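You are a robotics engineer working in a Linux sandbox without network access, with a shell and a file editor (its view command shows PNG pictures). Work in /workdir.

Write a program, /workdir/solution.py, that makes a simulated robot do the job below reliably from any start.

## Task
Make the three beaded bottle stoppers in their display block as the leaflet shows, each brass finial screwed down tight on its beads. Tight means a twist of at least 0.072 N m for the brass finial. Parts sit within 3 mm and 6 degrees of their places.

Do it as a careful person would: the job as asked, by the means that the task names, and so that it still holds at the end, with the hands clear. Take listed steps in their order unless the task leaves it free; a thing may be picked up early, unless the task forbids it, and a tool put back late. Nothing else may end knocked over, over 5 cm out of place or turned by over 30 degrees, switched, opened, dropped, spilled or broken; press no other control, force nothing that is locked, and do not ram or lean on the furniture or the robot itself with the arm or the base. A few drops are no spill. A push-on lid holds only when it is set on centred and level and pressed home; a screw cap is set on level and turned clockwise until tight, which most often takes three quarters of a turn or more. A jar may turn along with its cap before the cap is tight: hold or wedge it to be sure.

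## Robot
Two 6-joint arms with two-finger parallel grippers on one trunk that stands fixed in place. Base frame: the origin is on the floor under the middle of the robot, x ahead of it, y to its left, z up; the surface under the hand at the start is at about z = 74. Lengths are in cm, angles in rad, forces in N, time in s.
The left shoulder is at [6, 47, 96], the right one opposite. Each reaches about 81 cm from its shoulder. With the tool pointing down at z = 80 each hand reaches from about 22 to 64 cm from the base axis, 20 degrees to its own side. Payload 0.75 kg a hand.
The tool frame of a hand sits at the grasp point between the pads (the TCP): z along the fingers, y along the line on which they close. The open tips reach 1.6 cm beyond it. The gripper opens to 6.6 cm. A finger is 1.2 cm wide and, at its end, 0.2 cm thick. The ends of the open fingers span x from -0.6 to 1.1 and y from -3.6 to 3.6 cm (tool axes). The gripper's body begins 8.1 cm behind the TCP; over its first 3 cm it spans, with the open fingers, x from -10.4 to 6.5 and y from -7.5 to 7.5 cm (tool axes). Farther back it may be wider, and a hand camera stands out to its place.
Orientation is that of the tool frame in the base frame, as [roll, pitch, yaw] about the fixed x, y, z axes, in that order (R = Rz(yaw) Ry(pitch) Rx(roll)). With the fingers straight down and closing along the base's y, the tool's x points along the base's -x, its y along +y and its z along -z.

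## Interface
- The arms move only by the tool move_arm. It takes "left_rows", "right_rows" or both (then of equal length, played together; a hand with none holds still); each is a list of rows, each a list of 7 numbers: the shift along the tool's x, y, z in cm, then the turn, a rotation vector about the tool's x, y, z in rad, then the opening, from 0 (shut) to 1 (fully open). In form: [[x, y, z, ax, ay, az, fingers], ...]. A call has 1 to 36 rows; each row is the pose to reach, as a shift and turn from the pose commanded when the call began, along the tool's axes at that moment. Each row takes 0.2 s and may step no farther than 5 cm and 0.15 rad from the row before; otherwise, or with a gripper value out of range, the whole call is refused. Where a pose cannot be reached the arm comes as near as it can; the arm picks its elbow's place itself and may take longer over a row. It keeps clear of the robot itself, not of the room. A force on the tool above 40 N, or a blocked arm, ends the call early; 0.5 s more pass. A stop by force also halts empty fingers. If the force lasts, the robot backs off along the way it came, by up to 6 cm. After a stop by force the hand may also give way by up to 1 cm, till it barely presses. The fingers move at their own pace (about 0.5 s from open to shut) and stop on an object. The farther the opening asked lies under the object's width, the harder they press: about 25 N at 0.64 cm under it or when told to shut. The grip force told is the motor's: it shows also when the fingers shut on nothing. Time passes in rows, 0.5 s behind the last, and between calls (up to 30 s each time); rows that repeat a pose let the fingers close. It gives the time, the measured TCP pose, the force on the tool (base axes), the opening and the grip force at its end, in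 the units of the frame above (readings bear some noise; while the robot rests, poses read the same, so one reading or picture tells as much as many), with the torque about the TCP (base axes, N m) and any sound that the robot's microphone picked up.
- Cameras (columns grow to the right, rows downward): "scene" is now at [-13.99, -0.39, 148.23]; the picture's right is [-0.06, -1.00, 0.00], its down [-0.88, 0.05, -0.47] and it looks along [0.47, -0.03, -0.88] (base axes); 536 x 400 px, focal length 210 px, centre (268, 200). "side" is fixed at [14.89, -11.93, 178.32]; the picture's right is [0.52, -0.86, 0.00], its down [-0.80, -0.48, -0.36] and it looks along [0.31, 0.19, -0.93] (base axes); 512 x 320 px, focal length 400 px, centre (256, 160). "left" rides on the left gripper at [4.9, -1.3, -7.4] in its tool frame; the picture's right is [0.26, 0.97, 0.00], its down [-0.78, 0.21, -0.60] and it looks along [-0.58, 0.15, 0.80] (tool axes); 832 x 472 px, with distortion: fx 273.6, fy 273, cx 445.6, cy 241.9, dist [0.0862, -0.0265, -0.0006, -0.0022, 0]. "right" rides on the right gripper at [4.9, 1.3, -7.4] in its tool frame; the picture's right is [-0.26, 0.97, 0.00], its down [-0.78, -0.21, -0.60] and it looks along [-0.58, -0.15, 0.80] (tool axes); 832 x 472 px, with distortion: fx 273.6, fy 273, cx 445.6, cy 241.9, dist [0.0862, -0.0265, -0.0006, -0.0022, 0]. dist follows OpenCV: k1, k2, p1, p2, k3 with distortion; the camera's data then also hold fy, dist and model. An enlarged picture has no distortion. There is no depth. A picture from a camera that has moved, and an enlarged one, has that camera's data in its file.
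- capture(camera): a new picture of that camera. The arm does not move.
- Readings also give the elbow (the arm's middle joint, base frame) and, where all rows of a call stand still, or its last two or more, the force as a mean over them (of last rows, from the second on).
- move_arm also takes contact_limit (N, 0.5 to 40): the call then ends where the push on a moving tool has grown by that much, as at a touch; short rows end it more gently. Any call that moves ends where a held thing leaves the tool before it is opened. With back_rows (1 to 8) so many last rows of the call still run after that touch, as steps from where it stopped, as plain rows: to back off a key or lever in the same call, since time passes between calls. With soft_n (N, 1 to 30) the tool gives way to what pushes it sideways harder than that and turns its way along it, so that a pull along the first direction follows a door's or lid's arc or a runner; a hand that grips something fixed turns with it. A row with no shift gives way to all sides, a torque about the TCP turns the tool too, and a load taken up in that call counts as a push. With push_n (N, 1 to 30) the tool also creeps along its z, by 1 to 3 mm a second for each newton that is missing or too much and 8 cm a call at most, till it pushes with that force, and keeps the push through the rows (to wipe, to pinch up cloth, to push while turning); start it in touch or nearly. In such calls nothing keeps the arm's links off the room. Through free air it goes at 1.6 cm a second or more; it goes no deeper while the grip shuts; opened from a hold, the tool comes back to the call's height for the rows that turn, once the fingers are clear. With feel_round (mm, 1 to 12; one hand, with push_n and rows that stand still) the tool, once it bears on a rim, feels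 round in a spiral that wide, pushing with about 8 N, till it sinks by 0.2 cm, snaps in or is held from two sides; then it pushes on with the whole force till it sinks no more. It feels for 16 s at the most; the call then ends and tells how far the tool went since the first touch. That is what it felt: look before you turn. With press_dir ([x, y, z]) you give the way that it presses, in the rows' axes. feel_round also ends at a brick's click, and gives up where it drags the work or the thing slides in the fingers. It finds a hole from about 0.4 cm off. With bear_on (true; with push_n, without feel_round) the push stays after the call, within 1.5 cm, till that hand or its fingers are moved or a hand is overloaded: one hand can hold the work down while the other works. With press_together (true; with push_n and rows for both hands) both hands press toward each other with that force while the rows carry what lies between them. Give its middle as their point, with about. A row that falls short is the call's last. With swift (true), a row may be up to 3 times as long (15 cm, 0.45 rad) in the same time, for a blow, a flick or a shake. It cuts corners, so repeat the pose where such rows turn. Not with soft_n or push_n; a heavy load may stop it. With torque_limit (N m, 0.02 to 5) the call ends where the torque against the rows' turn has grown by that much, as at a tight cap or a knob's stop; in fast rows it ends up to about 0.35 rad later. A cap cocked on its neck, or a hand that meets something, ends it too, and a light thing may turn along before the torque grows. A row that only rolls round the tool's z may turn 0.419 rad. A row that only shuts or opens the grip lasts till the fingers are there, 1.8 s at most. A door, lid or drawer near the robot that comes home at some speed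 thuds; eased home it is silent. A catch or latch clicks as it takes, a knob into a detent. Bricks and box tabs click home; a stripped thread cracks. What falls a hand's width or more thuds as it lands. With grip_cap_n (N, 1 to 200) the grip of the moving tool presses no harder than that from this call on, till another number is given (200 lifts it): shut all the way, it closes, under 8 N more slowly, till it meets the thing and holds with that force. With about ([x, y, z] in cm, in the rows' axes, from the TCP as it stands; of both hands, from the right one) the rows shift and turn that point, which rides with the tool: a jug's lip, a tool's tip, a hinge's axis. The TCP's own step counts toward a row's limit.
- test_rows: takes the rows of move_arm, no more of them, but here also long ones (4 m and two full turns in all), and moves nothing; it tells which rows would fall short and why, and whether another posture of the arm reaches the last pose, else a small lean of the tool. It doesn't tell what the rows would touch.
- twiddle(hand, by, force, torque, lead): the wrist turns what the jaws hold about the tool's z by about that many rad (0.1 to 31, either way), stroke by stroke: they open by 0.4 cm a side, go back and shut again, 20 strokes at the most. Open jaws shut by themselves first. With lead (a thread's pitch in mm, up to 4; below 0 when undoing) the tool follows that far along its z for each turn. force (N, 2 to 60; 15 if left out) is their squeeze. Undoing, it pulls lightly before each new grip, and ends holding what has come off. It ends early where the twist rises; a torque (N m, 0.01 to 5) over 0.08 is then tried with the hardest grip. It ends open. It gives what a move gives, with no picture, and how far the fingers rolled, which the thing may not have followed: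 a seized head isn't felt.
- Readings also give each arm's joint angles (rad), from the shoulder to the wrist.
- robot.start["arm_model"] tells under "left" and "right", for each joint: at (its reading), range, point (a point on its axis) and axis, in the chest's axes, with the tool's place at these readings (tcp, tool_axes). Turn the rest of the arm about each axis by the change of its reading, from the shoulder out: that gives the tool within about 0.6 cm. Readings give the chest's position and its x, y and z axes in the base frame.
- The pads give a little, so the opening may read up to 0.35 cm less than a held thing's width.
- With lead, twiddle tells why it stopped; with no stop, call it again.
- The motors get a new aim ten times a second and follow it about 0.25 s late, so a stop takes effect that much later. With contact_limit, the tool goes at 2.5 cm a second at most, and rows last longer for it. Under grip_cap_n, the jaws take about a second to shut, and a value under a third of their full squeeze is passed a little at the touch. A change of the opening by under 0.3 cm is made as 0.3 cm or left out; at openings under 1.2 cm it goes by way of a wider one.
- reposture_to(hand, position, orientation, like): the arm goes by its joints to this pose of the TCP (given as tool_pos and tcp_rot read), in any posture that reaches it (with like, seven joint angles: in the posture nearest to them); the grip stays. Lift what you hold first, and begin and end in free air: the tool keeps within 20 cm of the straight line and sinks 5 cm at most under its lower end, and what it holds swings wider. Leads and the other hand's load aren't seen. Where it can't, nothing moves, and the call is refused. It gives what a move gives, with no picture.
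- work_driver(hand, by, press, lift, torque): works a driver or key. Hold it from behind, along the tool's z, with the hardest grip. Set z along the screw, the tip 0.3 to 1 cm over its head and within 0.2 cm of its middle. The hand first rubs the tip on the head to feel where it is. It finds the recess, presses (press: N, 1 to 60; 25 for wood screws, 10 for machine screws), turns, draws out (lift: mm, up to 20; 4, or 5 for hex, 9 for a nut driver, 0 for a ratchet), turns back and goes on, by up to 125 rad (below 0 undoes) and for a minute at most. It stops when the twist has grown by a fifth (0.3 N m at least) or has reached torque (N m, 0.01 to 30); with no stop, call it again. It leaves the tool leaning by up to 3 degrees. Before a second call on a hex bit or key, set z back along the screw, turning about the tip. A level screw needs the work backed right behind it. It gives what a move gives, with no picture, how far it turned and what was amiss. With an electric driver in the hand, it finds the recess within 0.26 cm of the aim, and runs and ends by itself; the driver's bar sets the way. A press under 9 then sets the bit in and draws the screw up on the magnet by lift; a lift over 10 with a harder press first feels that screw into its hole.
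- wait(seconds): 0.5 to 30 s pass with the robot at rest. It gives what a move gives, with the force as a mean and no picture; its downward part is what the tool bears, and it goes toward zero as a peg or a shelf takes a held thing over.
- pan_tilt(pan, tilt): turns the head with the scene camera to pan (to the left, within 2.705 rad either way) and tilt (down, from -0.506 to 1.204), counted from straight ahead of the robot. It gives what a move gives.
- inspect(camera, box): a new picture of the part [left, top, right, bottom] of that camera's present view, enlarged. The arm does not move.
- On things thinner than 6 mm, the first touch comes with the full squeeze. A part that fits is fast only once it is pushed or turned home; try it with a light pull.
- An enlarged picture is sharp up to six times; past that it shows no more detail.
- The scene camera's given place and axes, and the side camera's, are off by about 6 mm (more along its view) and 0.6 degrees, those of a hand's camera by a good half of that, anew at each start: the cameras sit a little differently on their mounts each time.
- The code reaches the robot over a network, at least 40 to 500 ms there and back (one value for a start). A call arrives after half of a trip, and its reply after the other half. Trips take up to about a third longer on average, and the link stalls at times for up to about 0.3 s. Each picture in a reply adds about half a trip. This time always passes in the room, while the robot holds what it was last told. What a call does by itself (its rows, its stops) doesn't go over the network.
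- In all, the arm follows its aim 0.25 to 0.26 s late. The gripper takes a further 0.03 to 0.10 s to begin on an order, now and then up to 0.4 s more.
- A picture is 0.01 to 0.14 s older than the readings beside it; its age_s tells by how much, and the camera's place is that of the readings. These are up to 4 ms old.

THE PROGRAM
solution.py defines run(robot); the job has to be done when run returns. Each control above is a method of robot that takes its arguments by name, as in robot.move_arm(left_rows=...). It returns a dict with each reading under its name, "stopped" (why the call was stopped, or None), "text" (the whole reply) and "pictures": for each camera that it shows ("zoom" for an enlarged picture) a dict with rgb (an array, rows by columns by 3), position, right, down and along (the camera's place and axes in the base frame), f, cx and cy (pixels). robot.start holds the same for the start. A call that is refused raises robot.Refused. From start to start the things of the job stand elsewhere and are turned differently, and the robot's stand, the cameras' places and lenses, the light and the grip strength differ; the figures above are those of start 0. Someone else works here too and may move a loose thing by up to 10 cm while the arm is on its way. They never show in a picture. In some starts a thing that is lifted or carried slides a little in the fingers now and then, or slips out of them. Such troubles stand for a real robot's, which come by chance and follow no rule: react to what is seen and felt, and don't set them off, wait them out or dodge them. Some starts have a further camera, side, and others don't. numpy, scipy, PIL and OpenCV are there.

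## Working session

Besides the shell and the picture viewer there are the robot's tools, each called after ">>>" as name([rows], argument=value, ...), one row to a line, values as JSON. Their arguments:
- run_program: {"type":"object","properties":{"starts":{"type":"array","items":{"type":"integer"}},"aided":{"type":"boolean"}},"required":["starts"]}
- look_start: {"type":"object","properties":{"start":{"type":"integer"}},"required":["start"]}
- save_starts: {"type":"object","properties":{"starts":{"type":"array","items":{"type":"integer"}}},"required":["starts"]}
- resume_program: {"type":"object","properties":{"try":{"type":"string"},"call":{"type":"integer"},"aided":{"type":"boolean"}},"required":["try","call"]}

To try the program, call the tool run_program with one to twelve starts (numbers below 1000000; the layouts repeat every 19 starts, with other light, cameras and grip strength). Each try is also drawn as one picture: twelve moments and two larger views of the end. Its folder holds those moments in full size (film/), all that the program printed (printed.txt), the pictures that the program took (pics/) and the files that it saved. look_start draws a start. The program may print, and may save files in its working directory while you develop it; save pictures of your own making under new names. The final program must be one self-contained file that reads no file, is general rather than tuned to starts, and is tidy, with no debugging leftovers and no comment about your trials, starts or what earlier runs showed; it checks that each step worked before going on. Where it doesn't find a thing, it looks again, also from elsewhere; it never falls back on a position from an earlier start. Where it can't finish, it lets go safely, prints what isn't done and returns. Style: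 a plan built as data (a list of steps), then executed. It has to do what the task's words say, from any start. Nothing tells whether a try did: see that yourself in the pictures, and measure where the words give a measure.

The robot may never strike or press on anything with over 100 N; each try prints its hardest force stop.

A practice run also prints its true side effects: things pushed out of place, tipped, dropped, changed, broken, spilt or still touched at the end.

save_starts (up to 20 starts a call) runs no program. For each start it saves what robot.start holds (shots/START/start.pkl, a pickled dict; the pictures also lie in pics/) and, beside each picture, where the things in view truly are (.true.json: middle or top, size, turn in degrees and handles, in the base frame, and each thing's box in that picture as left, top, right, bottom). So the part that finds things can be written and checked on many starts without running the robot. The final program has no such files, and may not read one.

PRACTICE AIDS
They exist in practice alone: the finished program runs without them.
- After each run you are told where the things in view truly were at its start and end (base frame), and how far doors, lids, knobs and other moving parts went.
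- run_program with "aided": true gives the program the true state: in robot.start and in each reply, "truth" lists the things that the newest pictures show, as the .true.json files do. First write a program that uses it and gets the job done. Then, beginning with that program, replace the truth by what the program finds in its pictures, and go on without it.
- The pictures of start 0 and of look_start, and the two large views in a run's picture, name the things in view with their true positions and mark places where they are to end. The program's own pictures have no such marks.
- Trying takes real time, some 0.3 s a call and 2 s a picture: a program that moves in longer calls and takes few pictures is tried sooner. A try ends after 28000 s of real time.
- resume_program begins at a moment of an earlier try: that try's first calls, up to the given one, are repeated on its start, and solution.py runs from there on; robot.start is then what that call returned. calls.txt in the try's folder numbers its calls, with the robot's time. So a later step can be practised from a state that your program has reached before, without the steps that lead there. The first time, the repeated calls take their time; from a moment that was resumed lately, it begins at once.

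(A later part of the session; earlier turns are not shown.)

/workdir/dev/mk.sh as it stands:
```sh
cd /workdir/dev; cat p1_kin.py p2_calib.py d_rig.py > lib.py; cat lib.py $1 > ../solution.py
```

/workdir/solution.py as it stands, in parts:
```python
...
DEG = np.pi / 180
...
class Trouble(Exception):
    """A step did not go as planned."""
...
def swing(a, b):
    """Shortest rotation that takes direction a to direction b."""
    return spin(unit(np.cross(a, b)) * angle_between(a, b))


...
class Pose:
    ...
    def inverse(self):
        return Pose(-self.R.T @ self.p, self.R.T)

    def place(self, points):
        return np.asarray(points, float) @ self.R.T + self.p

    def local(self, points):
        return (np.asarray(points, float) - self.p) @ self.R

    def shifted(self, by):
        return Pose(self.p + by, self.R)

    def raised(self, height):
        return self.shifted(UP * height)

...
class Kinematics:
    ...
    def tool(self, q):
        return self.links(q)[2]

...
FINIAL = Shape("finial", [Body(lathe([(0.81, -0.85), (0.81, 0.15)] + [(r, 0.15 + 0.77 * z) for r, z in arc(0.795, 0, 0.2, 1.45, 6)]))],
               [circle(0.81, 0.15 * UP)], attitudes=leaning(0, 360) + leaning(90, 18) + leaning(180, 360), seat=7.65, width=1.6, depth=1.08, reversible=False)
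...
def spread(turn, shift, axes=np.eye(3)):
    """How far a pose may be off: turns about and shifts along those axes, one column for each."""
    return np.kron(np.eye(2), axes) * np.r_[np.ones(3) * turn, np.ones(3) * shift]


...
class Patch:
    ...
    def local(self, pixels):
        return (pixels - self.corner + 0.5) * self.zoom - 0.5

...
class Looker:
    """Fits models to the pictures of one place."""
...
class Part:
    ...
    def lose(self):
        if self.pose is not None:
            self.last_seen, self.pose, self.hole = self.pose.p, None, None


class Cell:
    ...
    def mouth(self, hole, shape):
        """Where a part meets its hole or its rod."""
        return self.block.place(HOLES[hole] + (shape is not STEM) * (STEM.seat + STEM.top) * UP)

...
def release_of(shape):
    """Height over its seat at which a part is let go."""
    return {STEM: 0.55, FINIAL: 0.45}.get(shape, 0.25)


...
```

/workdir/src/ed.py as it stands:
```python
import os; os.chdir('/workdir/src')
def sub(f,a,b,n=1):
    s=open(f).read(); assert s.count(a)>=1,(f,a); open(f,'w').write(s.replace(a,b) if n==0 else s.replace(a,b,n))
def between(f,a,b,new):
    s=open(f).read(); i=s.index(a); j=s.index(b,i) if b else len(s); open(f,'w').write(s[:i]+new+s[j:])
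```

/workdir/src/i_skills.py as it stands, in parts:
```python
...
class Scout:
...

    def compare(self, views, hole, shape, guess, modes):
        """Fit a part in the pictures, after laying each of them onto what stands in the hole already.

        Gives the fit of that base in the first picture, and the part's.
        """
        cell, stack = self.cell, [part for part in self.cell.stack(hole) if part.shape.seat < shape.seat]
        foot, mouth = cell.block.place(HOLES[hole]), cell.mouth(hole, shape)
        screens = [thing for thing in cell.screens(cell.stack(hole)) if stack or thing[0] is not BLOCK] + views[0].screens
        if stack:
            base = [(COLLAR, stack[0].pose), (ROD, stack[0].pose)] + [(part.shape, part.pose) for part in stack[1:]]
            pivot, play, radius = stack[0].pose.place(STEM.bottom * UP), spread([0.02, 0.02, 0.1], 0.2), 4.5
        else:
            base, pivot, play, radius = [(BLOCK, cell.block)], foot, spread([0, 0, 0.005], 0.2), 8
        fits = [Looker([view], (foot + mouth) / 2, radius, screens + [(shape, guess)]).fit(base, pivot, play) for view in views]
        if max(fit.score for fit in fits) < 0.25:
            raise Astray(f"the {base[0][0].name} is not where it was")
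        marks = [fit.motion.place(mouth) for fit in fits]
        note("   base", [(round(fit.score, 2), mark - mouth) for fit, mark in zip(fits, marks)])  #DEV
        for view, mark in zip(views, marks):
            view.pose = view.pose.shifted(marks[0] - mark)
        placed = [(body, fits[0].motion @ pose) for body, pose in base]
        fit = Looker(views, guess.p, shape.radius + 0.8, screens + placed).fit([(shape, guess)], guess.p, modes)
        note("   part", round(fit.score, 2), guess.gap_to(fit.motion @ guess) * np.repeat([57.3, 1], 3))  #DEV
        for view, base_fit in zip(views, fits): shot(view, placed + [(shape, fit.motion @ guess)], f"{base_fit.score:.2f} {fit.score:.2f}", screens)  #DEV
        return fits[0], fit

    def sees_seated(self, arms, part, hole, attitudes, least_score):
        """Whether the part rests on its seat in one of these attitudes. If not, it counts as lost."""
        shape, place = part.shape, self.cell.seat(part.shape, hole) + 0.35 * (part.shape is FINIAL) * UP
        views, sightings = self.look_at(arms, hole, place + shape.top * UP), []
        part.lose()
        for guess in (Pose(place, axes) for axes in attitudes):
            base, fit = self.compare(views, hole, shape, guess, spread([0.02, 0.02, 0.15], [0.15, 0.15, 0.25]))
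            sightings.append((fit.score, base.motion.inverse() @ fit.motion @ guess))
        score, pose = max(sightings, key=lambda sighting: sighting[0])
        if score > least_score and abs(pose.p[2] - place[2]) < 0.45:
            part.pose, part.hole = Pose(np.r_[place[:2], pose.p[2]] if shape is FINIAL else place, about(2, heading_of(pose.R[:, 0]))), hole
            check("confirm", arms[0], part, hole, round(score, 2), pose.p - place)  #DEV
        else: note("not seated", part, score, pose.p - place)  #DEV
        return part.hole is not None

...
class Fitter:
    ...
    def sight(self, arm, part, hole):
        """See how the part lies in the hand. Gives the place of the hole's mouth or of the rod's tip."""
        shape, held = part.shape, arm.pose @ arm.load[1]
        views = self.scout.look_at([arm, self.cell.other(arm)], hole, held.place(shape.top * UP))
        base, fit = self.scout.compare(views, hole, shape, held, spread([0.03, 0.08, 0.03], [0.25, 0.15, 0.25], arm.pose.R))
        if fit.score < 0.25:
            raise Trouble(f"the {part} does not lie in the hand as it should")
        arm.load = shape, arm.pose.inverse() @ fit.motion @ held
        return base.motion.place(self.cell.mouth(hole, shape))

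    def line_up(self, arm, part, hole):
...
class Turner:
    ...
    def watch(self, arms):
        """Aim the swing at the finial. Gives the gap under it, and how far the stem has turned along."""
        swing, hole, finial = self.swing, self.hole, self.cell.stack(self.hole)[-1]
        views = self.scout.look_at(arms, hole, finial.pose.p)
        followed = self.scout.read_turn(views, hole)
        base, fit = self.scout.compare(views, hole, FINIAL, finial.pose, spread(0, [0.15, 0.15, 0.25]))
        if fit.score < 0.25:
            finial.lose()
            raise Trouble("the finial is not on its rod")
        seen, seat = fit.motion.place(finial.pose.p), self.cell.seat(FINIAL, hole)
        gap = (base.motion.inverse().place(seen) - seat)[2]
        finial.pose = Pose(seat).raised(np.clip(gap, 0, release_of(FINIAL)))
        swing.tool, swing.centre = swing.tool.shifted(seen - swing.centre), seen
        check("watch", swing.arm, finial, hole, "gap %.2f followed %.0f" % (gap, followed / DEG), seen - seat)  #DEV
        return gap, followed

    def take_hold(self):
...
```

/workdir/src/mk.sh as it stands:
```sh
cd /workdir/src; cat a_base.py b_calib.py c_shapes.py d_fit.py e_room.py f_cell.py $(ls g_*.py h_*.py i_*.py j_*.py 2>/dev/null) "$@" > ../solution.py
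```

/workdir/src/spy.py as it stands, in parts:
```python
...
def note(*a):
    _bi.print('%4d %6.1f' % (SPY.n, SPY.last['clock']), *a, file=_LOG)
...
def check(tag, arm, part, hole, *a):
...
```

```bash
cd /workdir/src; cat g_sight.py h_planner.py; cat t33.py
```

```text
# ------------------------------------------------------------ finding things

COLOURS = {"blue": (0.17, 0.26, 0.57), "brass": (0.46, 0.38, 0.16), "pink": (0.42, 0.24, 0.34),
           "purple": (0.30, 0.20, 0.50), "teal": (0.14, 0.425, 0.43), "white": (0.325, 0.34, 0.34),
           "yellow": (0.44, 0.41, 0.14)}
MESH = 0.25
GRID = np.stack(np.meshgrid(np.arange(18, 74, MESH), np.arange(-70, 74, MESH), indexing="ij"), -1)


def plan_view(views, heights, screens=()):
    """The views laid onto a surface over the grid: its colours, and their contrast to their surroundings."""
    surface = np.dstack([GRID, np.broadcast_to(heights, GRID.shape[:2])])
    rough = surface[2::4, 2::4]
    points, colours, contrast, total = rough.reshape(-1, 3), 0, 0, 1e-3
    for view in views:
        back = view.pose.p - points
        weight = np.clip((55 - norm(back)) / 30, 0, 1) * np.clip((unit(back)[:, 2] - 0.35) / 0.4, 0, 1)
        weight *= view.shows(points, 4) & ~hidden(points, view.pose, view.screens + list(screens), 0.25)
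        weight = cv2.erode(weight.reshape(rough.shape[:2]).astype(np.float32), np.ones((3, 3)))
        weight = cv2.resize(weight, GRID.shape[1::-1])[..., None]
        image = cv2.remap(cv2.GaussianBlur(view.rgb, (0, 0), 0.8), view.project(surface).astype(np.float32),
                          None, cv2.INTER_LINEAR)
        contrast += weight * np.log((image + 15.0) / (cv2.medianBlur(image, 25) + 15.0))
        colours, total = colours + weight * image, total + weight
    return colours / total, contrast / (total + 0.3)


def box_sum(plan, depth, width):
    return cv2.boxFilter(plan, -1, (int(width / MESH) | 1, int(depth / MESH) | 1), normalize=False,
                         borderType=cv2.BORDER_CONSTANT)


def peaks(plan, count, spacing):
    """Grid indices of a plan's highest peaks."""
    tops = np.argwhere((plan > 0) & (plan == cv2.dilate(plan, np.ones((2 * int(spacing / MESH) + 1,) * 2))))
    return sorted(map(tuple, tops), key=lambda at: -plan[at])[:count]


def slid(plan, heading, distance):
    return np.roll(plan, np.rint(level(heading)[:2] * distance / MESH).astype(int), (0, 1))


def standing_out(plan, blur, distance):
    """How much each place differs from those at a distance, in the direction in which it differs least."""
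    soft = np.atleast_3d(cv2.GaussianBlur(plan, (0, 0), blur / MESH))
    return np.min([norm(soft - (slid(soft, heading, distance) + slid(soft, heading, -distance)) / 2)
                   for heading in np.arange(8) * np.pi / 8], axis=0)


def best_views(views, place, screens, count):
    clear = [view for view in views
             if view.shows(place, 15) and not hidden(place[None], view.pose, view.screens + screens, 0.4)[0]]
    return sorted(clear, key=lambda view: norm(view.pose.p - place))[:count]


def colour_misses(views, place):
    """How far the colour that the views show at a place lies from each of the parts' colours."""
    shares = []
    for view in views:
        pixels = view.project(place) + lathe([(0.3, 0), (0.5, 0), (0.65, 0)], 12)[:, :2] * view.scale_at(place)
        columns, rows = np.clip(np.rint(pixels), 0, view.size - 1).astype(int).T
        samples = view.rgb[rows, columns] + 1.0
        shares += list(samples / samples.sum(1, keepdims=True))
    return {name: norm(np.median(shares, axis=0) - share) for name, share in COLOURS.items()}


def colours_at(views, place):
    misses = colour_misses(views, place)
    return [name for name, miss in misses.items() if miss < min(0.1, min(misses.values()) + 0.045)]


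def rested(shape, pose, within):
    """The pose stood up or laid level if it is within that angle of it, and with its y axis level."""
    axes = pose.R @ about(0, np.pi) if shape.reversible and pose.axis[2] < 0 else pose.R
    tilt = angle_between(axes[:, 2], UP)
    square = np.round(tilt / (np.pi / 2)) * np.pi / 2
    tilt = square if abs(tilt - square) < within and shape is not STEM else tilt
    heading = heading_of(axes[:, 2]) if 0 < tilt < np.pi else heading_of(axes[:, 0]) * (shape in (CUBE, STEM))
    return Pose(pose.p, about(2, heading) @ about(1, tilt))


def recognise(looker, shape, guesses, slack, tries):
    """Score and pose of the best fit of a resting shape, from the likeliest of the guesses. Most things stand."""
    def standing(pose):
        return pose.axis[2] > 0.9

    guesses, fits = sorted(guesses, key=lambda guess: -looker.glance(shape, guess, slack)), []
    for guess in list(filter(standing, guesses))[:2] + list(itertools.filterfalse(standing, guesses))[:tries]:
        tilt = 0.1 if shape in (ROUND, STEM) and not standing(guess) else 0.02
        fit = looker.fit([(shape, guess)], guess.p, spread([tilt, tilt, 0.15], [slack, slack, 0.15]))
        pose = rested(shape, fit.motion @ guess, 0.15)
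        doubt = 0.08 * (shape is not STEM and not standing(guess)) + 0.5 * max(abs(pose.p[2] - guess.p[2]) - 0.3, 0)
        fits.append((fit.score - doubt, pose))
    return max(fits, key=lambda fit: fit[0])


def find_large(views, shape, guesses, modes):
    """The pose of the block, the board or the leaflet that fits best."""
    fits = [(0, None)]
    for guess in guesses:
        middle = guess.place(shape.bodies[0].middle)
        looker = Looker(best_views(views, middle, [], 8), middle, shape.radius, grains=(0.4, 0.1))
        fit = looker.fit([(shape, guess)], middle, modes)
        fits.append((fit.score, fit.motion @ guess))
    score, pose = max(fits, key=lambda fit: fit[0])
    note(shape.name, [round(s, 2) for s, p in fits])  #DEV
    if score < 0.35:
        raise Trouble(f"the {shape.name} is not to be seen")
    return pose


def find_block(views):
    colours, _ = plan_view(views, TABLE_HEIGHT + 5.4)
    wood = np.clip(np.log((colours[..., 0] + 5) / (colours[..., 1] + 5)), 0, 0.3)
    tops = peaks(2 * box_sum(wood, 6.3, 22) - box_sum(wood, 10, 26), 3, 5)
    guesses = [Pose(np.r_[GRID[at], TABLE_HEIGHT + 5.4]) for at in tops]
    return find_large(views, BLOCK, guesses, spread([0, 0, 0.05], [1.2, 0.8, 0.3]))


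def find_board(views, height):
    _, contrast = plan_view(views, height)
    rim = np.clip(contrast[..., 0] - contrast[..., 2], 0, 0.1)
    tops = peaks(box_sum(rim, 32.5, 80.5) - box_sum(rim, 30.5, 78.5), 2, 5)
    guesses = [Pose(np.r_[GRID[at], height]) for at in tops]
    return find_large(views, BOARD, guesses, spread([0, 0, 0.02], [0.8, 0.8, 0]))


def find_leaflet(views, points, block, table):
    """The leaflet is the plane of features that rises behind the block."""
    points = points[(points[:, 2] > table + 4) & (abs(points[:, 0] - block.p[0] - 26) < 19)]
    terms, kept = np.c_[np.ones(len(points)), points[:, 1], points[:, 2] - table], np.ones(len(points), bool)
    for tolerance in (8, 4, 2, 1, 0.5):
        foot, skew, slope = plane = np.linalg.lstsq(terms[kept], points[kept, 0], rcond=None)[0]
        kept = abs(terms @ plane - points[:, 0]) < tolerance
    if kept.sum() < 20:
        raise Trouble("the leaflet is not to be seen")
    card = Pose(np.array([foot, 0, table]), about(2, -np.arctan(skew)) @ about(1, np.arctan(slope / np.hypot(1, skew))))
    middle = np.percentile(card.local(points[kept])[:, 1], [1, 99]).mean()
    return find_large(views, LEAFLET, [card @ Pose(middle * EY)], spread(0, [0.1, 2.0, 0.3], card.R))


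def read_leaflet(views, leaflet, parts):
    """For each hole, the beads that the leaflet draws in it, from the bottom up."""
    rows = []
    for shape, height in ((CUBE, 12.25), (ROUND, 15.5), (BARREL, 18.9)):
        beads = [part for part in parts if part.shape is shape]
        spots = leaflet.place([(0, y, height) for y in (13.55, 4.45, -4.7)])
        misses = [colour_misses(best_views(views, spot, [], 9), spot) for spot in spots]
        note(shape.name, [{k: round(m[k], 2) for k in [b.colour for b in beads]} for m in misses])  #DEV
        rows.append([beads[k] for k in linear_sum_assignment([[m[b.colour] for b in beads] for m in misses])[1]])
    return list(zip(*rows))


def free_ground(cell):
    """Where on the grid an unseen part could lie: near the board, where nothing known stands."""
    spots = np.dstack([GRID, cell.ground(GRID) + 0.9])
    free = np.all(abs(cell.board.local(spots)[..., :2] - [3, 0]) < [23, 54], axis=-1)
    free &= (cell.leaflet.local(spots)[..., 0] < -1) | (abs(cell.leaflet.local(spots)[..., 1]) > 24)
    free[free] = Obstacles(cell.screens(), []).distances(spots[free]).min(0) > 0.5
    return free & np.all([norm(spots - hole) > 1.8 for hole in cell.block.place(HOLES)], axis=0)


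def find_stems(cell, views, contrast):
    """Give the stems of unknown place the places of long, busy patches that fit their shape."""
    busy = cv2.GaussianBlur(np.minimum(standing_out(contrast.mean(2, keepdims=True), 0.25, 1.25), 0.15), (0, 0), 0.6 / MESH)
    bars = np.array([np.min([slid(busy, heading, step) for step in (-2.4, -1.2, 0, 1.2, 2.4)], axis=0)
                     for heading in np.arange(12) * np.pi / 12])
    missing = [part for part in cell.parts if part.shape is STEM and part.pose is None]
    for _ in range(len(missing) + 6):
        tops = peaks(bars.max(0) * free_ground(cell), 1, 1) if missing else []
        for row, column in tops:
            place, screens = np.r_[GRID[row, column], cell.ground(GRID[row, column]) + 1.35], cell.screens()
            looker = Looker(best_views(views, place, screens, 4), place, 8, screens, grains=(0.2, 0.07))
            along = level(bars[:, row, column].argmax() * np.pi / 12)
            guesses = [Pose(place + axes[:, 2] * ahead, axes) for axes in STEM.attitudes
                       if abs(axes[:, 2] @ along) > 0.92 for ahead in (1, 2.5)]
            score, pose = recognise(looker, STEM, guesses, 0.6, 3)
            note("stem?", place, round(score, 2), pose.p, pose.axis)  #DEV
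            bars[:, norm(GRID - place[:2]) < 1.5] = 0
            if score > 0.35:
                missing.pop().pose = pose


def find_small(cell, views, contrast):
    """Give the beads and finials of unknown place the places of spots that fit their colour and shape."""
    missing = [part for part in cell.parts if part.shape is not STEM and part.pose is None]
    kinds, screens = {(part.shape, part.colour) for part in cell.parts if part.shape is not STEM}, cell.screens()
    light = contrast.mean(2, keepdims=True)
    shadeless = np.dstack([1.5 * (contrast - light), np.maximum(light, 0.3 * light)])
    plan, sightings = standing_out(shadeless, 0.5, 2.0) * free_ground(cell), []
    for at in peaks(plan, len(missing) + 6 if missing else 0, 1.5):
        place = np.r_[GRID[at], cell.ground(GRID[at]) + 0.9]
        near = best_views(views, place, screens, 4)
        colours = colours_at(near, place) if near else []
        if any(part.colour in colours for part in missing):
            looker, grounds = Looker(near, place, 2.2, screens), set(cell.ground(place + lathe([(0.8, 0)], 4)))
            fits = {shape: recognise(looker, shape, [shape.standing(place, axes, ground) for ground in grounds
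                                                     for axes in shape.attitudes], 0.35, 2)
                    for shape in {shape for shape, colour in kinds if colour in colours}}
            best = max(score for score, _ in fits.values())
            sightings.append({(shape, colour): (score + 0.3 * min(plan[at], 0.4), pose) for colour in colours
                              for shape, (score, pose) in fits.items() if score > max(0.3, best - 0.1)})
            note("spot?", place, round(plan[at], 2), colours, {s.name: round(float(f[0]), 2) for s, f in fits.items()})  #DEV
    offers = [[sighting.get((part.shape, part.colour), (0, None)) for sighting in sightings] for part in missing]
    if sightings:
        for i, j in zip(*linear_sum_assignment([[-score for score, _ in row] for row in offers])):
            missing[i].pose = offers[i][j][1]


def find_parts(cell, views):
    _, contrast = plan_view(views, cell.ground(GRID) + 0.9, [(BLOCK, cell.block)])
    find_stems(cell, views, contrast)
    find_small(cell, views, contrast)


# ------------------------------------------------------------ planning grips

LEANS = np.arange(-35, 51, 5) * DEG
HEADINGS = np.arange(-180, 180, 15) * DEG
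STAND_OFF, LIFT, JAW_PLAY = 3.5, 3.0, 1.3
HOVER = 1.2


def hand_at(shape, pose, axes):
    """Where a tool with these axes holds a part at that pose."""
    return Pose(pose.place(shape.hold * UP) - axes @ [0.22, 0, shape.depth], axes)


def release_of(shape):
    """Height over its seat at which a part is let go."""
    return {STEM: 0.55, FINIAL: 0.45}.get(shape, 0.25)


@dataclass
class Reach:
    """A hand with a part between its jaws. Its joints are those at the part, drawn back, and lifted.

    A snug reach, for a part in a tight place, holds it with the very tips and opens the jaws less.
    """
    arm: Arm
    lean: float
    tool: Pose
    part: Pose
    lift: float = LIFT
    cost: float = 0.0
    final: bool = False
    snug: bool = False
    joints: list = None

    @property
    def grip(self):
        return self.tool.inverse() @ self.part

    def opening(self, shape):
        return shape.width + JAW_PLAY - 0.4 * self.snug

    def is_near(self):
        """Whether the arm stands about where this reach begins."""
        return abs(self.joints[1] - self.arm.target).max() < 0.22

    def solve(self):
        """Whether the arm can do it. Stretched and twisted postures add to the cost."""
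        kinematics = self.arm.kinematics
        poses = [self.tool, self.tool.shifted(-STAND_OFF * self.tool.axis), self.tool.raised(self.lift)]
        spare, self.joints = min(map(kinematics.spare, poses)), []
        for pose in poses if spare > 0.4 else []:
            q = kinematics.solve(pose, self.joints[0] if self.joints else EASY_JOINTS)
            if q is not None and abs(q[4]) > 0.2 and all(abs(q - other).max() < 0.8 for other in self.joints):
                self.joints.append(q)
        if len(self.joints) < 3:
            return False
        roll, bend, twist = abs(self.joints[0][3:])
        self.cost += (0.25 * max(2.5 - spare, 0) + 0.08 * (roll + twist) + max(0.5 - bend, 0)
                      + 0.4 * abs(self.lean - 30 * DEG))
        return True


def room_for(obstacles, arm, q, opening):
    """The arm's free room at these joints. The fingers may all but touch, the rest keeps off."""
    gaps = obstacles.gaps(arm.balls(q, opening))
    return min(gaps[:2 * len(FINGER_BALLS)].min() + 0.1, gaps[2 * len(FINGER_BALLS):].min() - 0.5)


class Planner:
    """Finds the cheapest row of picks and puts that brings a part to a hole, or just out of the way.

    Parts are put down in between to change hands, to turn them, or to stand them up.
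    """

    def __init__(self, cell, part, hole, whim=0.0, extra=()):
        self.cell, self.part, self.shape, self.hole, self.whim = cell, part, part.shape, hole, whim
        self.obstacles = {arm: cell.obstacles(arm, [part], True, extra) for arm in cell.arms}
        self.spots = self.free_spots()

    def free_spots(self):
        places = self.cell.board.place(corners_of(np.arange(-13, -3, 1.5), np.arange(-36, 37, 1.5), (0,)))
        rooms = Obstacles(self.cell.screens([self.part]) + self.cell.fixtures, []).distances(places + UP).min(0)
        places = places[rooms > self.shape.radius + 2.5]
        wishes = np.array([(34, y) for y in (0, -12, 12, -26, 26)])
        return places[np.unique(norm(places[:, None, :2] - wishes).argmin(0))] if len(places) else []

    def picks(self, pose, snug=False):
        turned = abs(pose.axis[2]) > 0.99 and self.shape is not CUBE
        turns = HEADINGS if turned else HEADINGS[::12 if self.shape is STEM else 6]
        for arm, turn, lean in itertools.product(self.cell.arms, turns, LEANS):
            tool = hand_at(self.shape, pose, aim(heading_of(pose.R[:, 1]) - np.pi / 2 + turn, lean))
            tool = tool.raised(snug * (1.45 - self.shape.depth))
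            endwise = abs(tool.R[:, 1] @ pose.axis) > 0.3
            yield Reach(arm, lean, tool, pose, cost=0.4 * endwise + 2.5 * snug, snug=snug)

    def seat_headings(self):
        """A cube goes on square to one of the collar's flats."""
        if self.shape is not CUBE:
            return HEADINGS
        return HEADINGS[::2] + heading_of(self.cell.stack(self.hole)[0].pose.R[:, 0]) % (30 * DEG)

    def puts(self, pick):
        shape, arm, grip = self.shape, pick.arm, pick.grip
        leans = {pick.lean: 0}
        for end in [grip, grip @ Pose(np.zeros(3), about(0, np.pi))][:1 + shape.reversible]:
            lean = np.arctan2(-end.axis[0], -end.axis[2])
            if abs(end.axis[1]) > 0.1 or not -36 * DEG < lean < 76 * DEG:
                continue
            if shape is not STEM and lean < 73 * DEG:
                leans[min(lean, LEANS[-1])] = 1.5 * max(lean - LEANS[-1], 0)
            if self.hole is not None and (shape is not FINIAL or 0 < lean < 45 * DEG):
                place = self.cell.seat(shape, self.hole) + release_of(shape) * UP
                lift = self.cell.mouth(self.hole, shape)[2] + HOVER - shape.bottom - place[2]
                for seat in (Pose(place, aim(heading, lean) @ end.R) for heading in self.seat_headings()):
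                    yield Reach(arm, lean, seat @ end.inverse(), seat, lift, final=True)
        for (lean, risk), spot, heading in itertools.product(leans.items(), self.spots, HEADINGS):
            rest = shape.standing(spot, aim(heading, lean) @ grip.R, spot[2] + 0.1)
            yield Reach(arm, lean, rest @ grip.inverse(), rest, cost=1.5 + risk, final=self.hole is None)

    def crowding(self, reach, picking):
        """The cost of tight room and of a poor view, or None where the arm would hit something."""
        arm, opening = reach.arm, reach.opening(self.shape)
        at, back, lifted = reach.joints
        ways = [at, (at + back) / 2, back, lifted, at + (lifted - at) * 0.8 / reach.lift]
        rooms = [room_for(self.obstacles[arm], arm, q, opening) for q in ways]
        unseen = picking and hidden(reach.part.p[None], arm.camera_at(back), self.cell.screens([self.part]), 0.2)[0]
        if min(rooms) < -0.4 * reach.snug or unseen:
            return None
        return 1.2 * max(0.8 - min(rooms[1:]), 0) + 3 * reach.snug * max(0.3 - rooms[0], 0)

    def can_pick(self):
        return any(self.crowding(reach, True) is not None for reach in filter(Reach.solve, self.picks(self.part.pose)))

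    def outcome(self, way):
        """What a way leads to: a grip in a hand, or a pose on the board."""
        last = way[-1]
        if len(way) % 2:
            return last.arm, round(last.lean, 2), tuple(last.grip.axis.round(1))
        pose = rested(self.shape, last.part, 0.45)
        return tuple(pose.p[:2].round()), tuple(pose.R.round(1).ravel())

    def next_reaches(self, way):
        if len(way) % 2:
            return self.puts(way[-1])
        if not way:
            return itertools.chain(self.picks(self.part.pose), self.picks(self.part.pose, snug=True))
        return self.picks(self.cell.laid(self.shape, way[-1].part))

    def best(self, begun=()):
        """Cost and reaches of the cheapest way. Room is only measured for the reaches that come up."""
        queue, order, seen = [(0.0, 0, list(begun), True)], itertools.count(1), set()
        while queue:
            cost, _, way, measured = heapq.heappop(queue)
            if way and not way[-1].final and self.outcome(way) in seen:
                continue
            if not measured:
                extra = self.crowding(way[-1], len(way) % 2)
                if extra is not None:
                    heapq.heappush(queue, (cost + extra, next(order), way, True))
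            elif way and way[-1].final:
                return cost, way
            elif len(way) < 8:
                seen.add(self.outcome(way) if way else None)
                for reach in filter(Reach.solve, self.next_reaches(way)):
                    extra = 0.0 if not way and reach.is_near() else 0.3 + self.whim * np.random.random()
                    heapq.heappush(queue, (cost + reach.cost + extra, next(order), way + [reach], False))
        return np.inf, None
# summary of the screwing in runs
import re,sys,glob,numpy as np
wrap=lambda a,p=360:(a+p/2)%p-p/2
for run in sys.argv[1:]:
  for d in sorted(glob.glob('/workdir/runs/'+run+'*')):
    print('##',d.split('/')[-1]); last=None; o=[]; holds=[]
    for l in open(d+'/log.txt'):
        if '====' in l:
            if o: print(' '.join(o)); print('   holds',' '.join(holds))
            o=[]; holds=[]; last=None; net=0
            if 'screw' in l: print(l.strip()[:90])
        if 'TROUBLE' in l or '!!' in l: o.append('\n'+l.strip()[:200]+'\n')
        if ' hold ' in l: holds.append(l.split()[-1])
        m=re.search(r'watch gap (\S+) followed (\S+) (\[.*?\])(?:  \| true (\[.*?\]) yaw (\S+) tilt (\S+) stem (\[.*?\]) yaw (\S+))?',l)
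        if m:
            cur='g%s f%s'%(m[1],m[2])
            if m[4]:
                f,s=float(m[5]),float(m[8])
                if last: net-=wrap(f-s-last[0]+last[1]); cur+='/%d n%d'%(-wrap(s-last[1]),net)
                last=f,s; end=m[4]+' stem yaw '+m[8]
            else: end=m[3]
        m=re.search(r'stroke (\d+) stage (\d+)',l)
        if m: o.append('[%s %s s%s]'%(m[1],cur,m[2]))
        if ' front ' in l: o.append('{'+' '.join(l.split()[2:])+' '+cur+' '+end+'}')
    if o: print(' '.join(o)); print('   holds',' '.join(holds))
```

```bash
cd /workdir/src; cat > /tmp/e1.py <<'EOF'
exec(open('/workdir/src/ed.py').read())
F='i_skills.py'
s=open(F).read()
def rep(a,b):
    global s
    assert s.count(a)==1,(s.count(a),a)
    s=s.replace(a,b)
rep('''    def compare(self, views, hole, shape, guess, modes):
        """Fit a part in the pictures, after laying each of them onto what stands in the hole already.

        Gives the fit of that base in the first picture, and the part's.
        """''','''    def compare(self, views, hole, shape, guess, modes, held=False):
        """Fit a part in the pictures, after laying each of them onto what stands in the hole already.

        Gives how far that base lies from its known place in the first picture, and the part's score and pose.
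        """''')
rep('''        fit = Looker(views, guess.p, shape.radius + 0.8, screens + placed).fit([(shape, guess)], guess.p, modes)
''','''        guess = guess if held else fits[0].motion @ guess
        fit = Looker(views, guess.p, shape.radius + 0.8, screens + placed).fit([(shape, guess)], guess.p, modes)
''')
rep('''        return fits[0], fit
''','''        return fits[0].motion, fit.score, fit.motion @ guess
''')
rep('''            base, fit = self.compare(views, hole, shape, guess, spread([0.02, 0.02, 0.15], [0.15, 0.15, 0.25]))
            sightings.append((fit.score, base.motion.inverse() @ fit.motion @ guess))
''','''            offset, score, pose = self.compare(views, hole, shape, guess, spread([0.02, 0.02, 0.15], [0.1, 0.1, 0.2]))
            sightings.append((score, offset.inverse() @ pose))
''')
rep('''        base, fit = self.scout.compare(views, hole, shape, held, spread([0.03, 0.08, 0.03], [0.25, 0.15, 0.25], arm.pose.R))
        if fit.score < 0.25:
            raise Trouble(f"the {part} does not lie in the hand as it should")
        arm.load = shape, arm.pose.inverse() @ fit.motion @ held
        return base.motion.place(self.cell.mouth(hole, shape))
''','''        play = spread([0.03, 0.08, 0.03], [0.25, 0.15, 0.25], arm.pose.R)
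        offset, score, pose = self.scout.compare(views, hole, shape, held, play, held=True)
        if score < 0.25:
            raise Trouble(f"the {part} does not lie in the hand as it should")
        arm.load = shape, arm.pose.inverse() @ pose
        return offset.place(self.cell.mouth(hole, shape))
''')
rep('''        base, fit = self.scout.compare(views, hole, FINIAL, finial.pose, spread(0, [0.15, 0.15, 0.25]))
        if fit.score < 0.25:
            finial.lose()
            raise Trouble("the finial is not on its rod")
        seen, seat = fit.motion.place(finial.pose.p), self.cell.seat(FINIAL, hole)
        gap = (base.motion.inverse().place(seen) - seat)[2]
        finial.pose = Pose(seat).raised(np.clip(gap, 0, release_of(FINIAL)))
        swing.tool, swing.centre = swing.tool.shifted(seen - swing.centre), seen
        check("watch", swing.arm, finial, hole, "gap %.2f followed %.0f" % (gap, followed / DEG), seen - seat)  #DEV
        return gap, followed
''','''        offset, score, seen = self.scout.compare(views, hole, FINIAL, finial.pose, spread(0, [0.1, 0.1, 0.08]))
        if score < 0.25:
            finial.lose()
            raise Trouble("the finial is not on its rod")
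        change = np.clip(offset.local(seen.p) - finial.pose.p, -0.25, 0.25)
        finial.pose = finial.pose.raised(0.4 * change[2])
        centre, gap = offset.place(finial.pose.p + change * [1, 1, 0]), (finial.pose.p - self.cell.seat(FINIAL, hole))[2]
        swing.tool, swing.centre = swing.tool.shifted(centre - swing.centre), centre
        check("watch", swing.arm, finial, hole, "gap %.2f followed %.0f" % (gap, followed / DEG), centre - self.cell.seat(FINIAL, hole))  #DEV
        note("     change", change, round(score, 2))  #DEV
        return gap, followed
''')
s=s.replace('''        return True



# ---''','''        return True


# ---''')
open(F,'w').write(s)
EOF
python3 /tmp/e1.py; sh mk.sh spy.py; python3 -c "import ast;ast.parse(open('/workdir/solution.py').read())"; free -m; ls /workdir/runs | tail -5; du -sh /workdir/runs; df -h /workdir | tail -1
```

```text
               total        used        free      shared  buff/cache   available
Mem:            3984         357        3661          13         177        3626
Swap:              0           0           0
031_start42
032_start42
033_start42
034_start42
035_start42
864M	/workdir/runs
/dev/vda        252G  2.4G   79G   3% /
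```

>>> run_program(starts=[57,58,59,61,66,69], aided=true)

```text
start 57: the program ran to its end; ended at 1273 s after 766 calls; force stops 0; side effects: none; picture: runs/036_start57/film.png
truly, at the start (base frame, cm): stopper stem middle [52.1, -18.0, 76.5], turned -90.0 degrees; teal cube bead middle [32.1, 32.4, 76.1], turned 151.0 degrees; white round bead middle [39.4, 18.5, 76.1], turned -56.0 degrees; pink barrel bead middle [55.5, 20.2, 76.1], turned 124.0 degrees; stopper stem middle [52.1, -24.2, 76.5], turned -90.0 degrees; purple cube bead middle [40.5, 1.8, 76.1], turned -173.0 degrees; yellow round bead middle [57.6, 32.7, 76.1], turned 2.0 degrees; teal barrel bead middle [46.0, 31.0, 76.1], turned 95.0 degrees; stopper stem middle [52.1, -30.4, 76.5], turned -90.0 degrees; pink cube bead middle [27.6, 13.9, 74.9], turned -50.0 degrees; blue round bead middle [38.1, 13.8, 76.1], turned 145.0 degrees; white barrel bead middle [27.6, 35.5, 74.8], turned 45.0 degrees; brass finial middle [42.0, -17.7, 76.1], turned -150.0 degrees; brass finial middle [30.5, -6.0, 76.1], turned 142.0 degrees; brass finial middle [57.3, -13.5, 76.1], turned 31.0 degrees; beige project board middle [45.5, 1.0, 75.1], turned -90.0 degrees
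truly, at the end (base frame, cm): stopper stem middle [51.9, -6.2, 81.5], turned -60.0 degrees; teal cube bead middle [52.0, 7.8, 81.7], turned 179.0 degrees; white round bead middle [52.1, 7.9, 83.5], turned 35.0 degrees; pink barrel bead middle [52.1, 7.9, 85.3], turned 125.0 degrees; stopper stem middle [52.0, 0.8, 81.5], turned -179.0 degrees; purple cube bead middle [52.0, 0.9, 81.7], turned 89.0 degrees; yellow round bead middle [52.0, 0.9, 83.5], turned -160.0 degrees; teal barrel bead middle [52.0, 0.9, 85.3], turned -28.0 degrees; stopper stem middle [52.1, 7.9, 81.5], turned -66.0 degrees; pink cube bead middle [27.6, 13.9, 74.9], turned -50.0 degrees; blue round bead middle [38.1, 13.8, 76.1], turned 145.0 degrees; white barrel bead middle [27.6, 35.5, 74.8], turned 45.0 degrees; brass finial middle [42.0, -17.7, 76.1], turned -150.0 degrees; brass finial middle [52.1, 7.9, 87.0], turned -17.0 degrees; brass finial middle [52.0, 0.8, 87.0], turned -172.0 degrees; brown tray middle [45.0, -70.5, 75.1], turned -90.0 degrees
put on the pink cube (right stopper): the left hand does not get to its place
put on the pink cube (right stopper): the left hand does not get to its place
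put on the pink cube (right stopper): the left hand does not get to its place
put on the pink cube (right stopper): the left hand does not get to its place
put on the pink cube (right stopper): reposture_to was refused: it found no way there; nothing moved
put on the pink cube (right stopper): the left hand does not get to its place
Not done: put on the pink cube (right stopper).
Not done: put on the blue round (right stopper).
Not done: put on the white barrel (right stopper).
Not done: put on the brass finial (right stopper).
Not done: screw down the brass finial (right stopper).

start 58: the program ran to its end; ended at 1439 s after 700 calls; force stops 0; side effects: none; picture: runs/036_start58/film.png
truly, at the start (base frame, cm): stopper stem middle [52.1, -8.0, 76.5], turned -90.0 degrees; teal cube bead middle [55.6, 47.0, 76.1], turned 34.0 degrees; white round bead middle [43.2, 46.3, 76.1], turned -75.0 degrees; pink barrel bead middle [35.1, 13.1, 76.1], turned -33.0 degrees; stopper stem middle [52.1, -14.2, 76.5], turned -90.0 degrees; purple cube bead middle [51.5, 27.2, 76.1], turned -86.0 degrees; yellow round bead middle [59.0, 10.7, 76.1], turned -2.0 degrees; teal barrel bead middle [48.5, 46.5, 76.1], turned -120.0 degrees; stopper stem middle [52.1, -20.4, 76.5], turned -90.0 degrees; pink cube bead middle [60.4, 30.2, 76.1], turned 26.0 degrees; blue round bead middle [28.6, 53.3, 75.1], turned 125.0 degrees; white barrel bead middle [50.4, 33.8, 76.1], turned 13.0 degrees; brass finial middle [54.1, -25.9, 76.1], turned 45.0 degrees; brass finial middle [41.4, 6.2, 76.1], turned 14.0 degrees; brass finial middle [29.6, 12.0, 76.1], turned 93.0 degrees; beige project board middle [45.5, 11.0, 75.1], turned -90.0 degrees
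truly, at the end (base frame, cm): stopper stem middle [52.3, 18.0, 81.5], turned -2.0 degrees; teal cube bead middle [52.3, 17.9, 81.7], turned 89.0 degrees; white round bead middle [52.2, 17.9, 83.5], turned -61.0 degrees; pink barrel bead middle [52.3, 17.9, 85.3], turned 55.0 degrees; stopper stem middle [52.2, 4.0, 81.5], turned -61.0 degrees; purple cube bead middle [52.2, 10.9, 81.7], turned -93.0 degrees; yellow round bead middle [52.2, 11.0, 83.5], turned 7.0 degrees; teal barrel bead middle [52.2, 11.0, 85.3], turned 163.0 degrees; stopper stem middle [52.2, 11.0, 81.5], turned -5.0 degrees; pink cube bead middle [52.2, 3.9, 81.7], turned -2.0 degrees; blue round bead middle [28.6, 53.3, 75.1], turned 125.0 degrees; brass finial middle [54.1, -25.9, 76.1], turned 45.0 degrees; brass finial middle [52.2, 11.0, 87.0], turned 47.0 degrees; brass finial middle [52.3, 18.0, 87.0], turned -64.0 degrees; brown tray middle [45.0, -60.5, 75.1], turned -90.0 degrees
put on the purple cube (middle stopper): the purple cube is not on its seat
put on the teal cube (left stopper): the teal cube is not on its seat
put on the blue round (right stopper): the left hand does not get to its place
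put on the blue round (right stopper): reposture_to was refused: it found no way there; nothing moved
put on the blue round (right stopper): reposture_to was refused: it found no way there; nothing moved
put on the blue round (right stopper): reposture_to was refused: it found no way there; nothing moved
put on the blue round (right stopper): reposture_to was refused: it found no way there; nothing moved
put on the blue round (right stopper): reposture_to was refused: it found no way there; nothing moved
Not done: put on the blue round (right stopper).
Not done: put on the white barrel (right stopper).
Not done: put on the brass finial (right stopper).
Not done: screw down the brass finial (right stopper).

start 59: the program ran to its end; ended at 2092 s after 1366 calls; force stops 0; side effects: none; picture: runs/036_start59/film.png
truly, at the start (base frame, cm): stopper stem middle [57.1, -23.0, 76.5], turned -90.0 degrees; teal cube bead middle [53.9, 28.0, 76.1], turned -34.0 degrees; white round bead middle [43.3, 4.9, 76.1], turned 66.0 degrees; pink barrel bead middle [45.2, 31.8, 76.1], turned 47.0 degrees; stopper stem middle [57.1, -29.2, 76.5], turned -90.0 degrees; purple cube bead middle [37.0, 31.1, 76.1], turned 137.0 degrees; yellow round bead middle [37.1, 22.2, 76.1], turned 24.0 degrees; teal barrel bead middle [55.7, 9.9, 76.1], turned -88.0 degrees; stopper stem middle [57.1, -35.4, 76.5], turned -90.0 degrees; pink cube bead middle [37.1, 10.7, 76.1], turned -175.0 degrees; blue round bead middle [36.9, 1.7, 76.1], turned -176.0 degrees; white barrel bead middle [46.3, -0.4, 76.1], turned 101.0 degrees; brass finial middle [53.0, -18.0, 76.1], turned 28.0 degrees; brass finial middle [40.4, -12.8, 76.1], turned 122.0 degrees; brass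 finial middle [65.2, -23.7, 76.1], turned 119.0 degrees; beige project board middle [50.5, -4.0, 75.1], turned -90.0 degrees
truly, at the end (base frame, cm): stopper stem middle [57.1, -11.1, 81.5], turned 0.0 degrees; teal cube bead middle [57.4, 2.9, 81.7], turned 0.0 degrees; white round bead middle [57.3, 2.9, 83.5], turned 172.0 degrees; pink barrel bead middle [57.3, 2.9, 85.3], turned 48.0 degrees; stopper stem middle [57.3, 2.9, 81.5], turned 59.0 degrees; purple cube bead middle [57.2, -4.1, 81.7], turned -104.0 degrees; yellow round bead middle [57.1, -4.1, 83.5], turned 9.0 degrees; teal barrel bead middle [57.2, -4.1, 85.3], turned -90.0 degrees; stopper stem middle [57.2, -4.1, 81.5], turned 58.0 degrees; pink cube bead middle [57.1, -11.1, 81.7], turned 177.0 degrees; blue round bead middle [57.1, -11.1, 83.5], turned 84.0 degrees; white barrel bead middle [57.1, -11.1, 85.3], turned 7.0 degrees; brass finial middle [57.1, -11.1, 87.0], turned -49.0 degrees; brass finial middle [57.3, 2.9, 87.0], turned -151.0 degrees; brass finial middle [57.2, -4.1, 87.0], turned -4.0 degrees

start 61: the program ran to its end; ended at 1515 s after 873 calls; force stops 0; side effects: none; picture: runs/036_start61/film.png
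truly, at the start (base frame, cm): stopper stem middle [52.1, -23.0, 76.5], turned -90.0 degrees; teal cube bead middle [40.7, 33.7, 76.1], turned -94.0 degrees; white round bead middle [30.8, 39.3, 74.9], turned 24.0 degrees; pink barrel bead middle [32.9, 12.8, 76.1], turned 70.0 degrees; stopper stem middle [52.1, -29.2, 76.5], turned -90.0 degrees; purple cube bead middle [47.6, 10.6, 76.1], turned 60.0 degrees; yellow round bead middle [43.6, 10.6, 76.1], turned -89.0 degrees; teal barrel bead middle [38.9, 7.8, 76.1], turned -10.0 degrees; stopper stem middle [52.1, -35.4, 76.5], turned -90.0 degrees; pink cube bead middle [44.1, 1.9, 76.1], turned -32.0 degrees; blue round bead middle [44.6, 19.5, 76.1], turned 39.0 degrees; white barrel bead middle [25.7, -3.5, 74.9], turned -150.0 degrees; brass finial middle [32.8, -33.4, 76.1], turned -172.0 degrees; brass finial middle [53.0, -39.1, 76.1], turned 180.0 degrees; brass finial middle [34.8, -8.7, 76.1], turned -100.0 degrees; beige project board middle [45.5, -4.0, 75.1], turned -90.0 degrees
truly, at the end (base frame, cm): stopper stem middle [52.0, -11.2, 81.5], turned -5.0 degrees; teal cube bead middle [52.1, 2.9, 81.7], turned -88.0 degrees; white round bead middle [52.1, 3.0, 83.5], turned 140.0 degrees; pink barrel bead middle [52.1, 2.9, 85.3], turned -155.0 degrees; stopper stem middle [52.1, -4.1, 81.5], turned 3.0 degrees; purple cube bead middle [52.0, -4.2, 81.7], turned -180.0 degrees; yellow round bead middle [52.1, -4.2, 83.5], turned -70.0 degrees; teal barrel bead middle [52.0, -4.2, 85.3], turned 17.0 degrees; stopper stem middle [52.1, 2.9, 81.5], turned 62.0 degrees; pink cube bead middle [52.0, -11.2, 81.7], turned 1.0 degrees; blue round bead middle [52.0, -11.2, 83.5], turned 83.0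 degrees; white barrel bead middle [52.0, -11.2, 85.3], turned -125.0 degrees; brass finial middle [52.1, -4.1, 87.0], turned 61.0 degrees; brass finial middle [52.0, -11.2, 87.0], turned 105.0 degrees; brass finial middle [52.1, 2.9, 87.0], turned -24.0 degrees

start 66: the program ran to its end; ended at 1430 s after 849 calls; force stops 0; side effects: pink cube bead is still touched; stopper stem is still touched; picture: runs/036_start66/film.png
truly, at the start (base frame, cm): stopper stem middle [47.1, -23.0, 76.5], turned -90.0 degrees; teal cube bead middle [44.1, 38.1, 74.9], turned -175.0 degrees; white round bead middle [36.8, -13.3, 76.1], turned 47.0 degrees; pink barrel bead middle [54.7, 7.0, 76.1], turned 147.0 degrees; stopper stem middle [47.1, -29.2, 76.5], turned -90.0 degrees; purple cube bead middle [27.2, 12.5, 76.1], turned -105.0 degrees; yellow round bead middle [32.7, 3.4, 76.1], turned 81.0 degrees; teal barrel bead middle [27.2, 22.8, 76.1], turned -17.0 degrees; stopper stem middle [47.1, -35.4, 76.5], turned -90.0 degrees; pink cube bead middle [32.2, 11.4, 76.1], turned -145.0 degrees; blue round bead middle [26.6, 7.8, 76.1], turned 104.0 degrees; white barrel bead middle [31.1, 38.0, 74.8], turned 5.0 degrees; brass finial middle [31.4, -33.8, 76.1], turned -105.0 degrees; brass finial middle [50.8, -42.2, 76.1], turned -59.0 degrees; brass finial middle [42.3, -18.8, 76.1], turned 103.0 degrees; display block middle [47.0, -4.0, 77.3], turned -90.0 degrees
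truly, at the end (base frame, cm): stopper stem middle [27.5, 40.5, 102.5], turned 45.0 degrees; teal cube bead middle [46.9, 3.1, 81.7], turned 132.0 degrees; white round bead middle [47.0, 3.1, 83.5], turned 67.0 degrees; pink barrel bead middle [57.7, 1.6, 74.9], turned 24.0 degrees; stopper stem middle [47.0, 3.1, 81.5], turned -79.0 degrees; purple cube bead middle [47.1, -3.9, 81.7], turned 133.0 degrees; yellow round bead middle [47.1, -3.9, 83.5], turned 16.0 degrees; teal barrel bead middle [27.2, 22.9, 76.1], turned -17.0 degrees; stopper stem middle [47.1, -3.9, 81.5], turned -76.0 degrees; pink cube bead middle [27.4, 40.7, 102.2], turned -126.0 degrees; blue round bead middle [39.2, 35.4, 76.1], turned 94.0 degrees; white barrel bead middle [29.0, 42.9, 74.9], turned 10.0 degrees; brass finial middle [37.3, 16.4, 76.0], turned -24.0 degrees; brass finial middle [32.0, 12.5, 76.0], turned 67.0 degrees; brass finial middle [37.3, 11.0, 76.0], turned 0.0 degrees; brown tray middle [40.0, -75.5, 75.1], turned -90.0 degrees
put on the teal barrel (middle stopper): the left hand does not get to its place
put on the teal barrel (middle stopper): the left hand does not get to its place
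put on the teal barrel (middle stopper): the left hand does not get to its place
put on the teal barrel (middle stopper): the left hand does not get to its place
put on the teal barrel (middle stopper): the left hand does not get to its place
put on the teal barrel (middle stopper): the left hand does not get to its place
put on the teal cube (left stopper): no grip on the teal cube holds up to a closer look
put on the pink barrel (left stopper): the pink barrel is not on its seat
put on the pink barrel (left stopper): there is no way to move the pink barrel
put on the pink barrel (left stopper): there is no way to move the pink barrel
put on the pink barrel (left stopper): there is no way to move the pink barrel
put on the pink barrel (left stopper): there is no way to move the pink barrel
put on the pink barrel (left stopper): there is no way to move the pink barrel
put on the brass finial (right stopper): the collar is not where it was
put on the brass finial (right stopper): the collar is not where it was
put on the brass finial (right stopper): the collar is not where it was
put on the brass finial (right stopper): the collar is not where it was
put on the brass finial (right stopper): the left hand does not get to its place
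put on the brass finial (right stopper): the collar is not where it was
Not done: put on the teal barrel (middle stopper).
Not done: put on the brass finial (middle stopper).
Not done: screw down the brass finial (middle stopper).
Not done: put on the pink barrel (left stopper).
Not done: put on the brass finial (left stopper).
Not done: screw down the brass finial (left stopper).
Not done: put on the brass finial (right stopper).
Not done: screw down the brass finial (right stopper).

start 69: the program ran to its end; ended at 2168 s after 1207 calls; force stops 0; side effects: none; picture: runs/036_start69/film.png
truly, at the start (base frame, cm): stopper stem middle [52.1, 2.0, 76.5], turned -90.0 degrees; teal cube bead middle [27.7, 28.8, 74.9], turned 49.0 degrees; white round bead middle [43.3, 27.9, 76.1], turned -51.0 degrees; pink barrel bead middle [60.3, 36.7, 76.1], turned 180.0 degrees; stopper stem middle [52.1, -4.2, 76.5], turned -90.0 degrees; purple cube bead middle [43.8, 62.3, 74.9], turned 1.0 degrees; yellow round bead middle [42.6, 22.7, 76.1], turned 78.0 degrees; teal barrel bead middle [40.4, 62.4, 74.9], turned -21.0 degrees; stopper stem middle [52.1, -10.4, 76.5], turned -90.0 degrees; pink cube bead middle [60.6, 17.0, 76.1], turned 166.0 degrees; blue round bead middle [51.9, 57.7, 76.1], turned 100.0 degrees; white barrel bead middle [60.8, 46.4, 76.1], turned 6.0 degrees; brass finial middle [31.2, -4.8, 76.1], turned 169.0 degrees; brass finial middle [44.2, 7.2, 76.1], turned 96.0 degrees; brass finial middle [31.8, -9.4, 76.1], turned -168.0 degrees; display block middle [52.0, 21.0, 77.3], turned -90.0 degrees
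truly, at the end (base frame, cm): stopper stem middle [52.5, 13.9, 81.5], turned -177.0 degrees; teal cube bead middle [52.6, 28.0, 81.7], turned 169.0 degrees; white round bead middle [52.5, 28.0, 83.5], turned 153.0 degrees; pink barrel bead middle [52.5, 27.9, 85.3], turned 161.0 degrees; stopper stem middle [52.5, 20.9, 81.5], turned -1.0 degrees; purple cube bead middle [52.6, 20.9, 81.7], turned -15.0 degrees; yellow round bead middle [52.5, 20.9, 83.5], turned 29.0 degrees; teal barrel bead middle [52.5, 20.9, 85.3], turned -53.0 degrees; stopper stem middle [52.6, 27.9, 81.5], turned 0.0 degrees; pink cube bead middle [52.6, 13.9, 81.7], turned 77.0 degrees; blue round bead middle [52.6, 13.9, 83.5], turned -107.0 degrees; white barrel bead middle [52.5, 13.9, 85.3], turned 124.0 degrees; brass finial middle [52.6, 27.9, 87.0], turned 136.0 degrees; brass finial middle [52.5, 13.9, 87.0], turned 147.0 degrees; brass finial middle [52.5, 20.9, 87.0], turned 42.0 degrees; brown tray middle [45.0, -50.5, 75.1], turned -90.0 degrees
put on the teal cube (left stopper): the teal cube won't go down
put on the teal cube (left stopper): the teal cube won't go down
put on the teal cube (left stopper): the teal cube won't go down
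```

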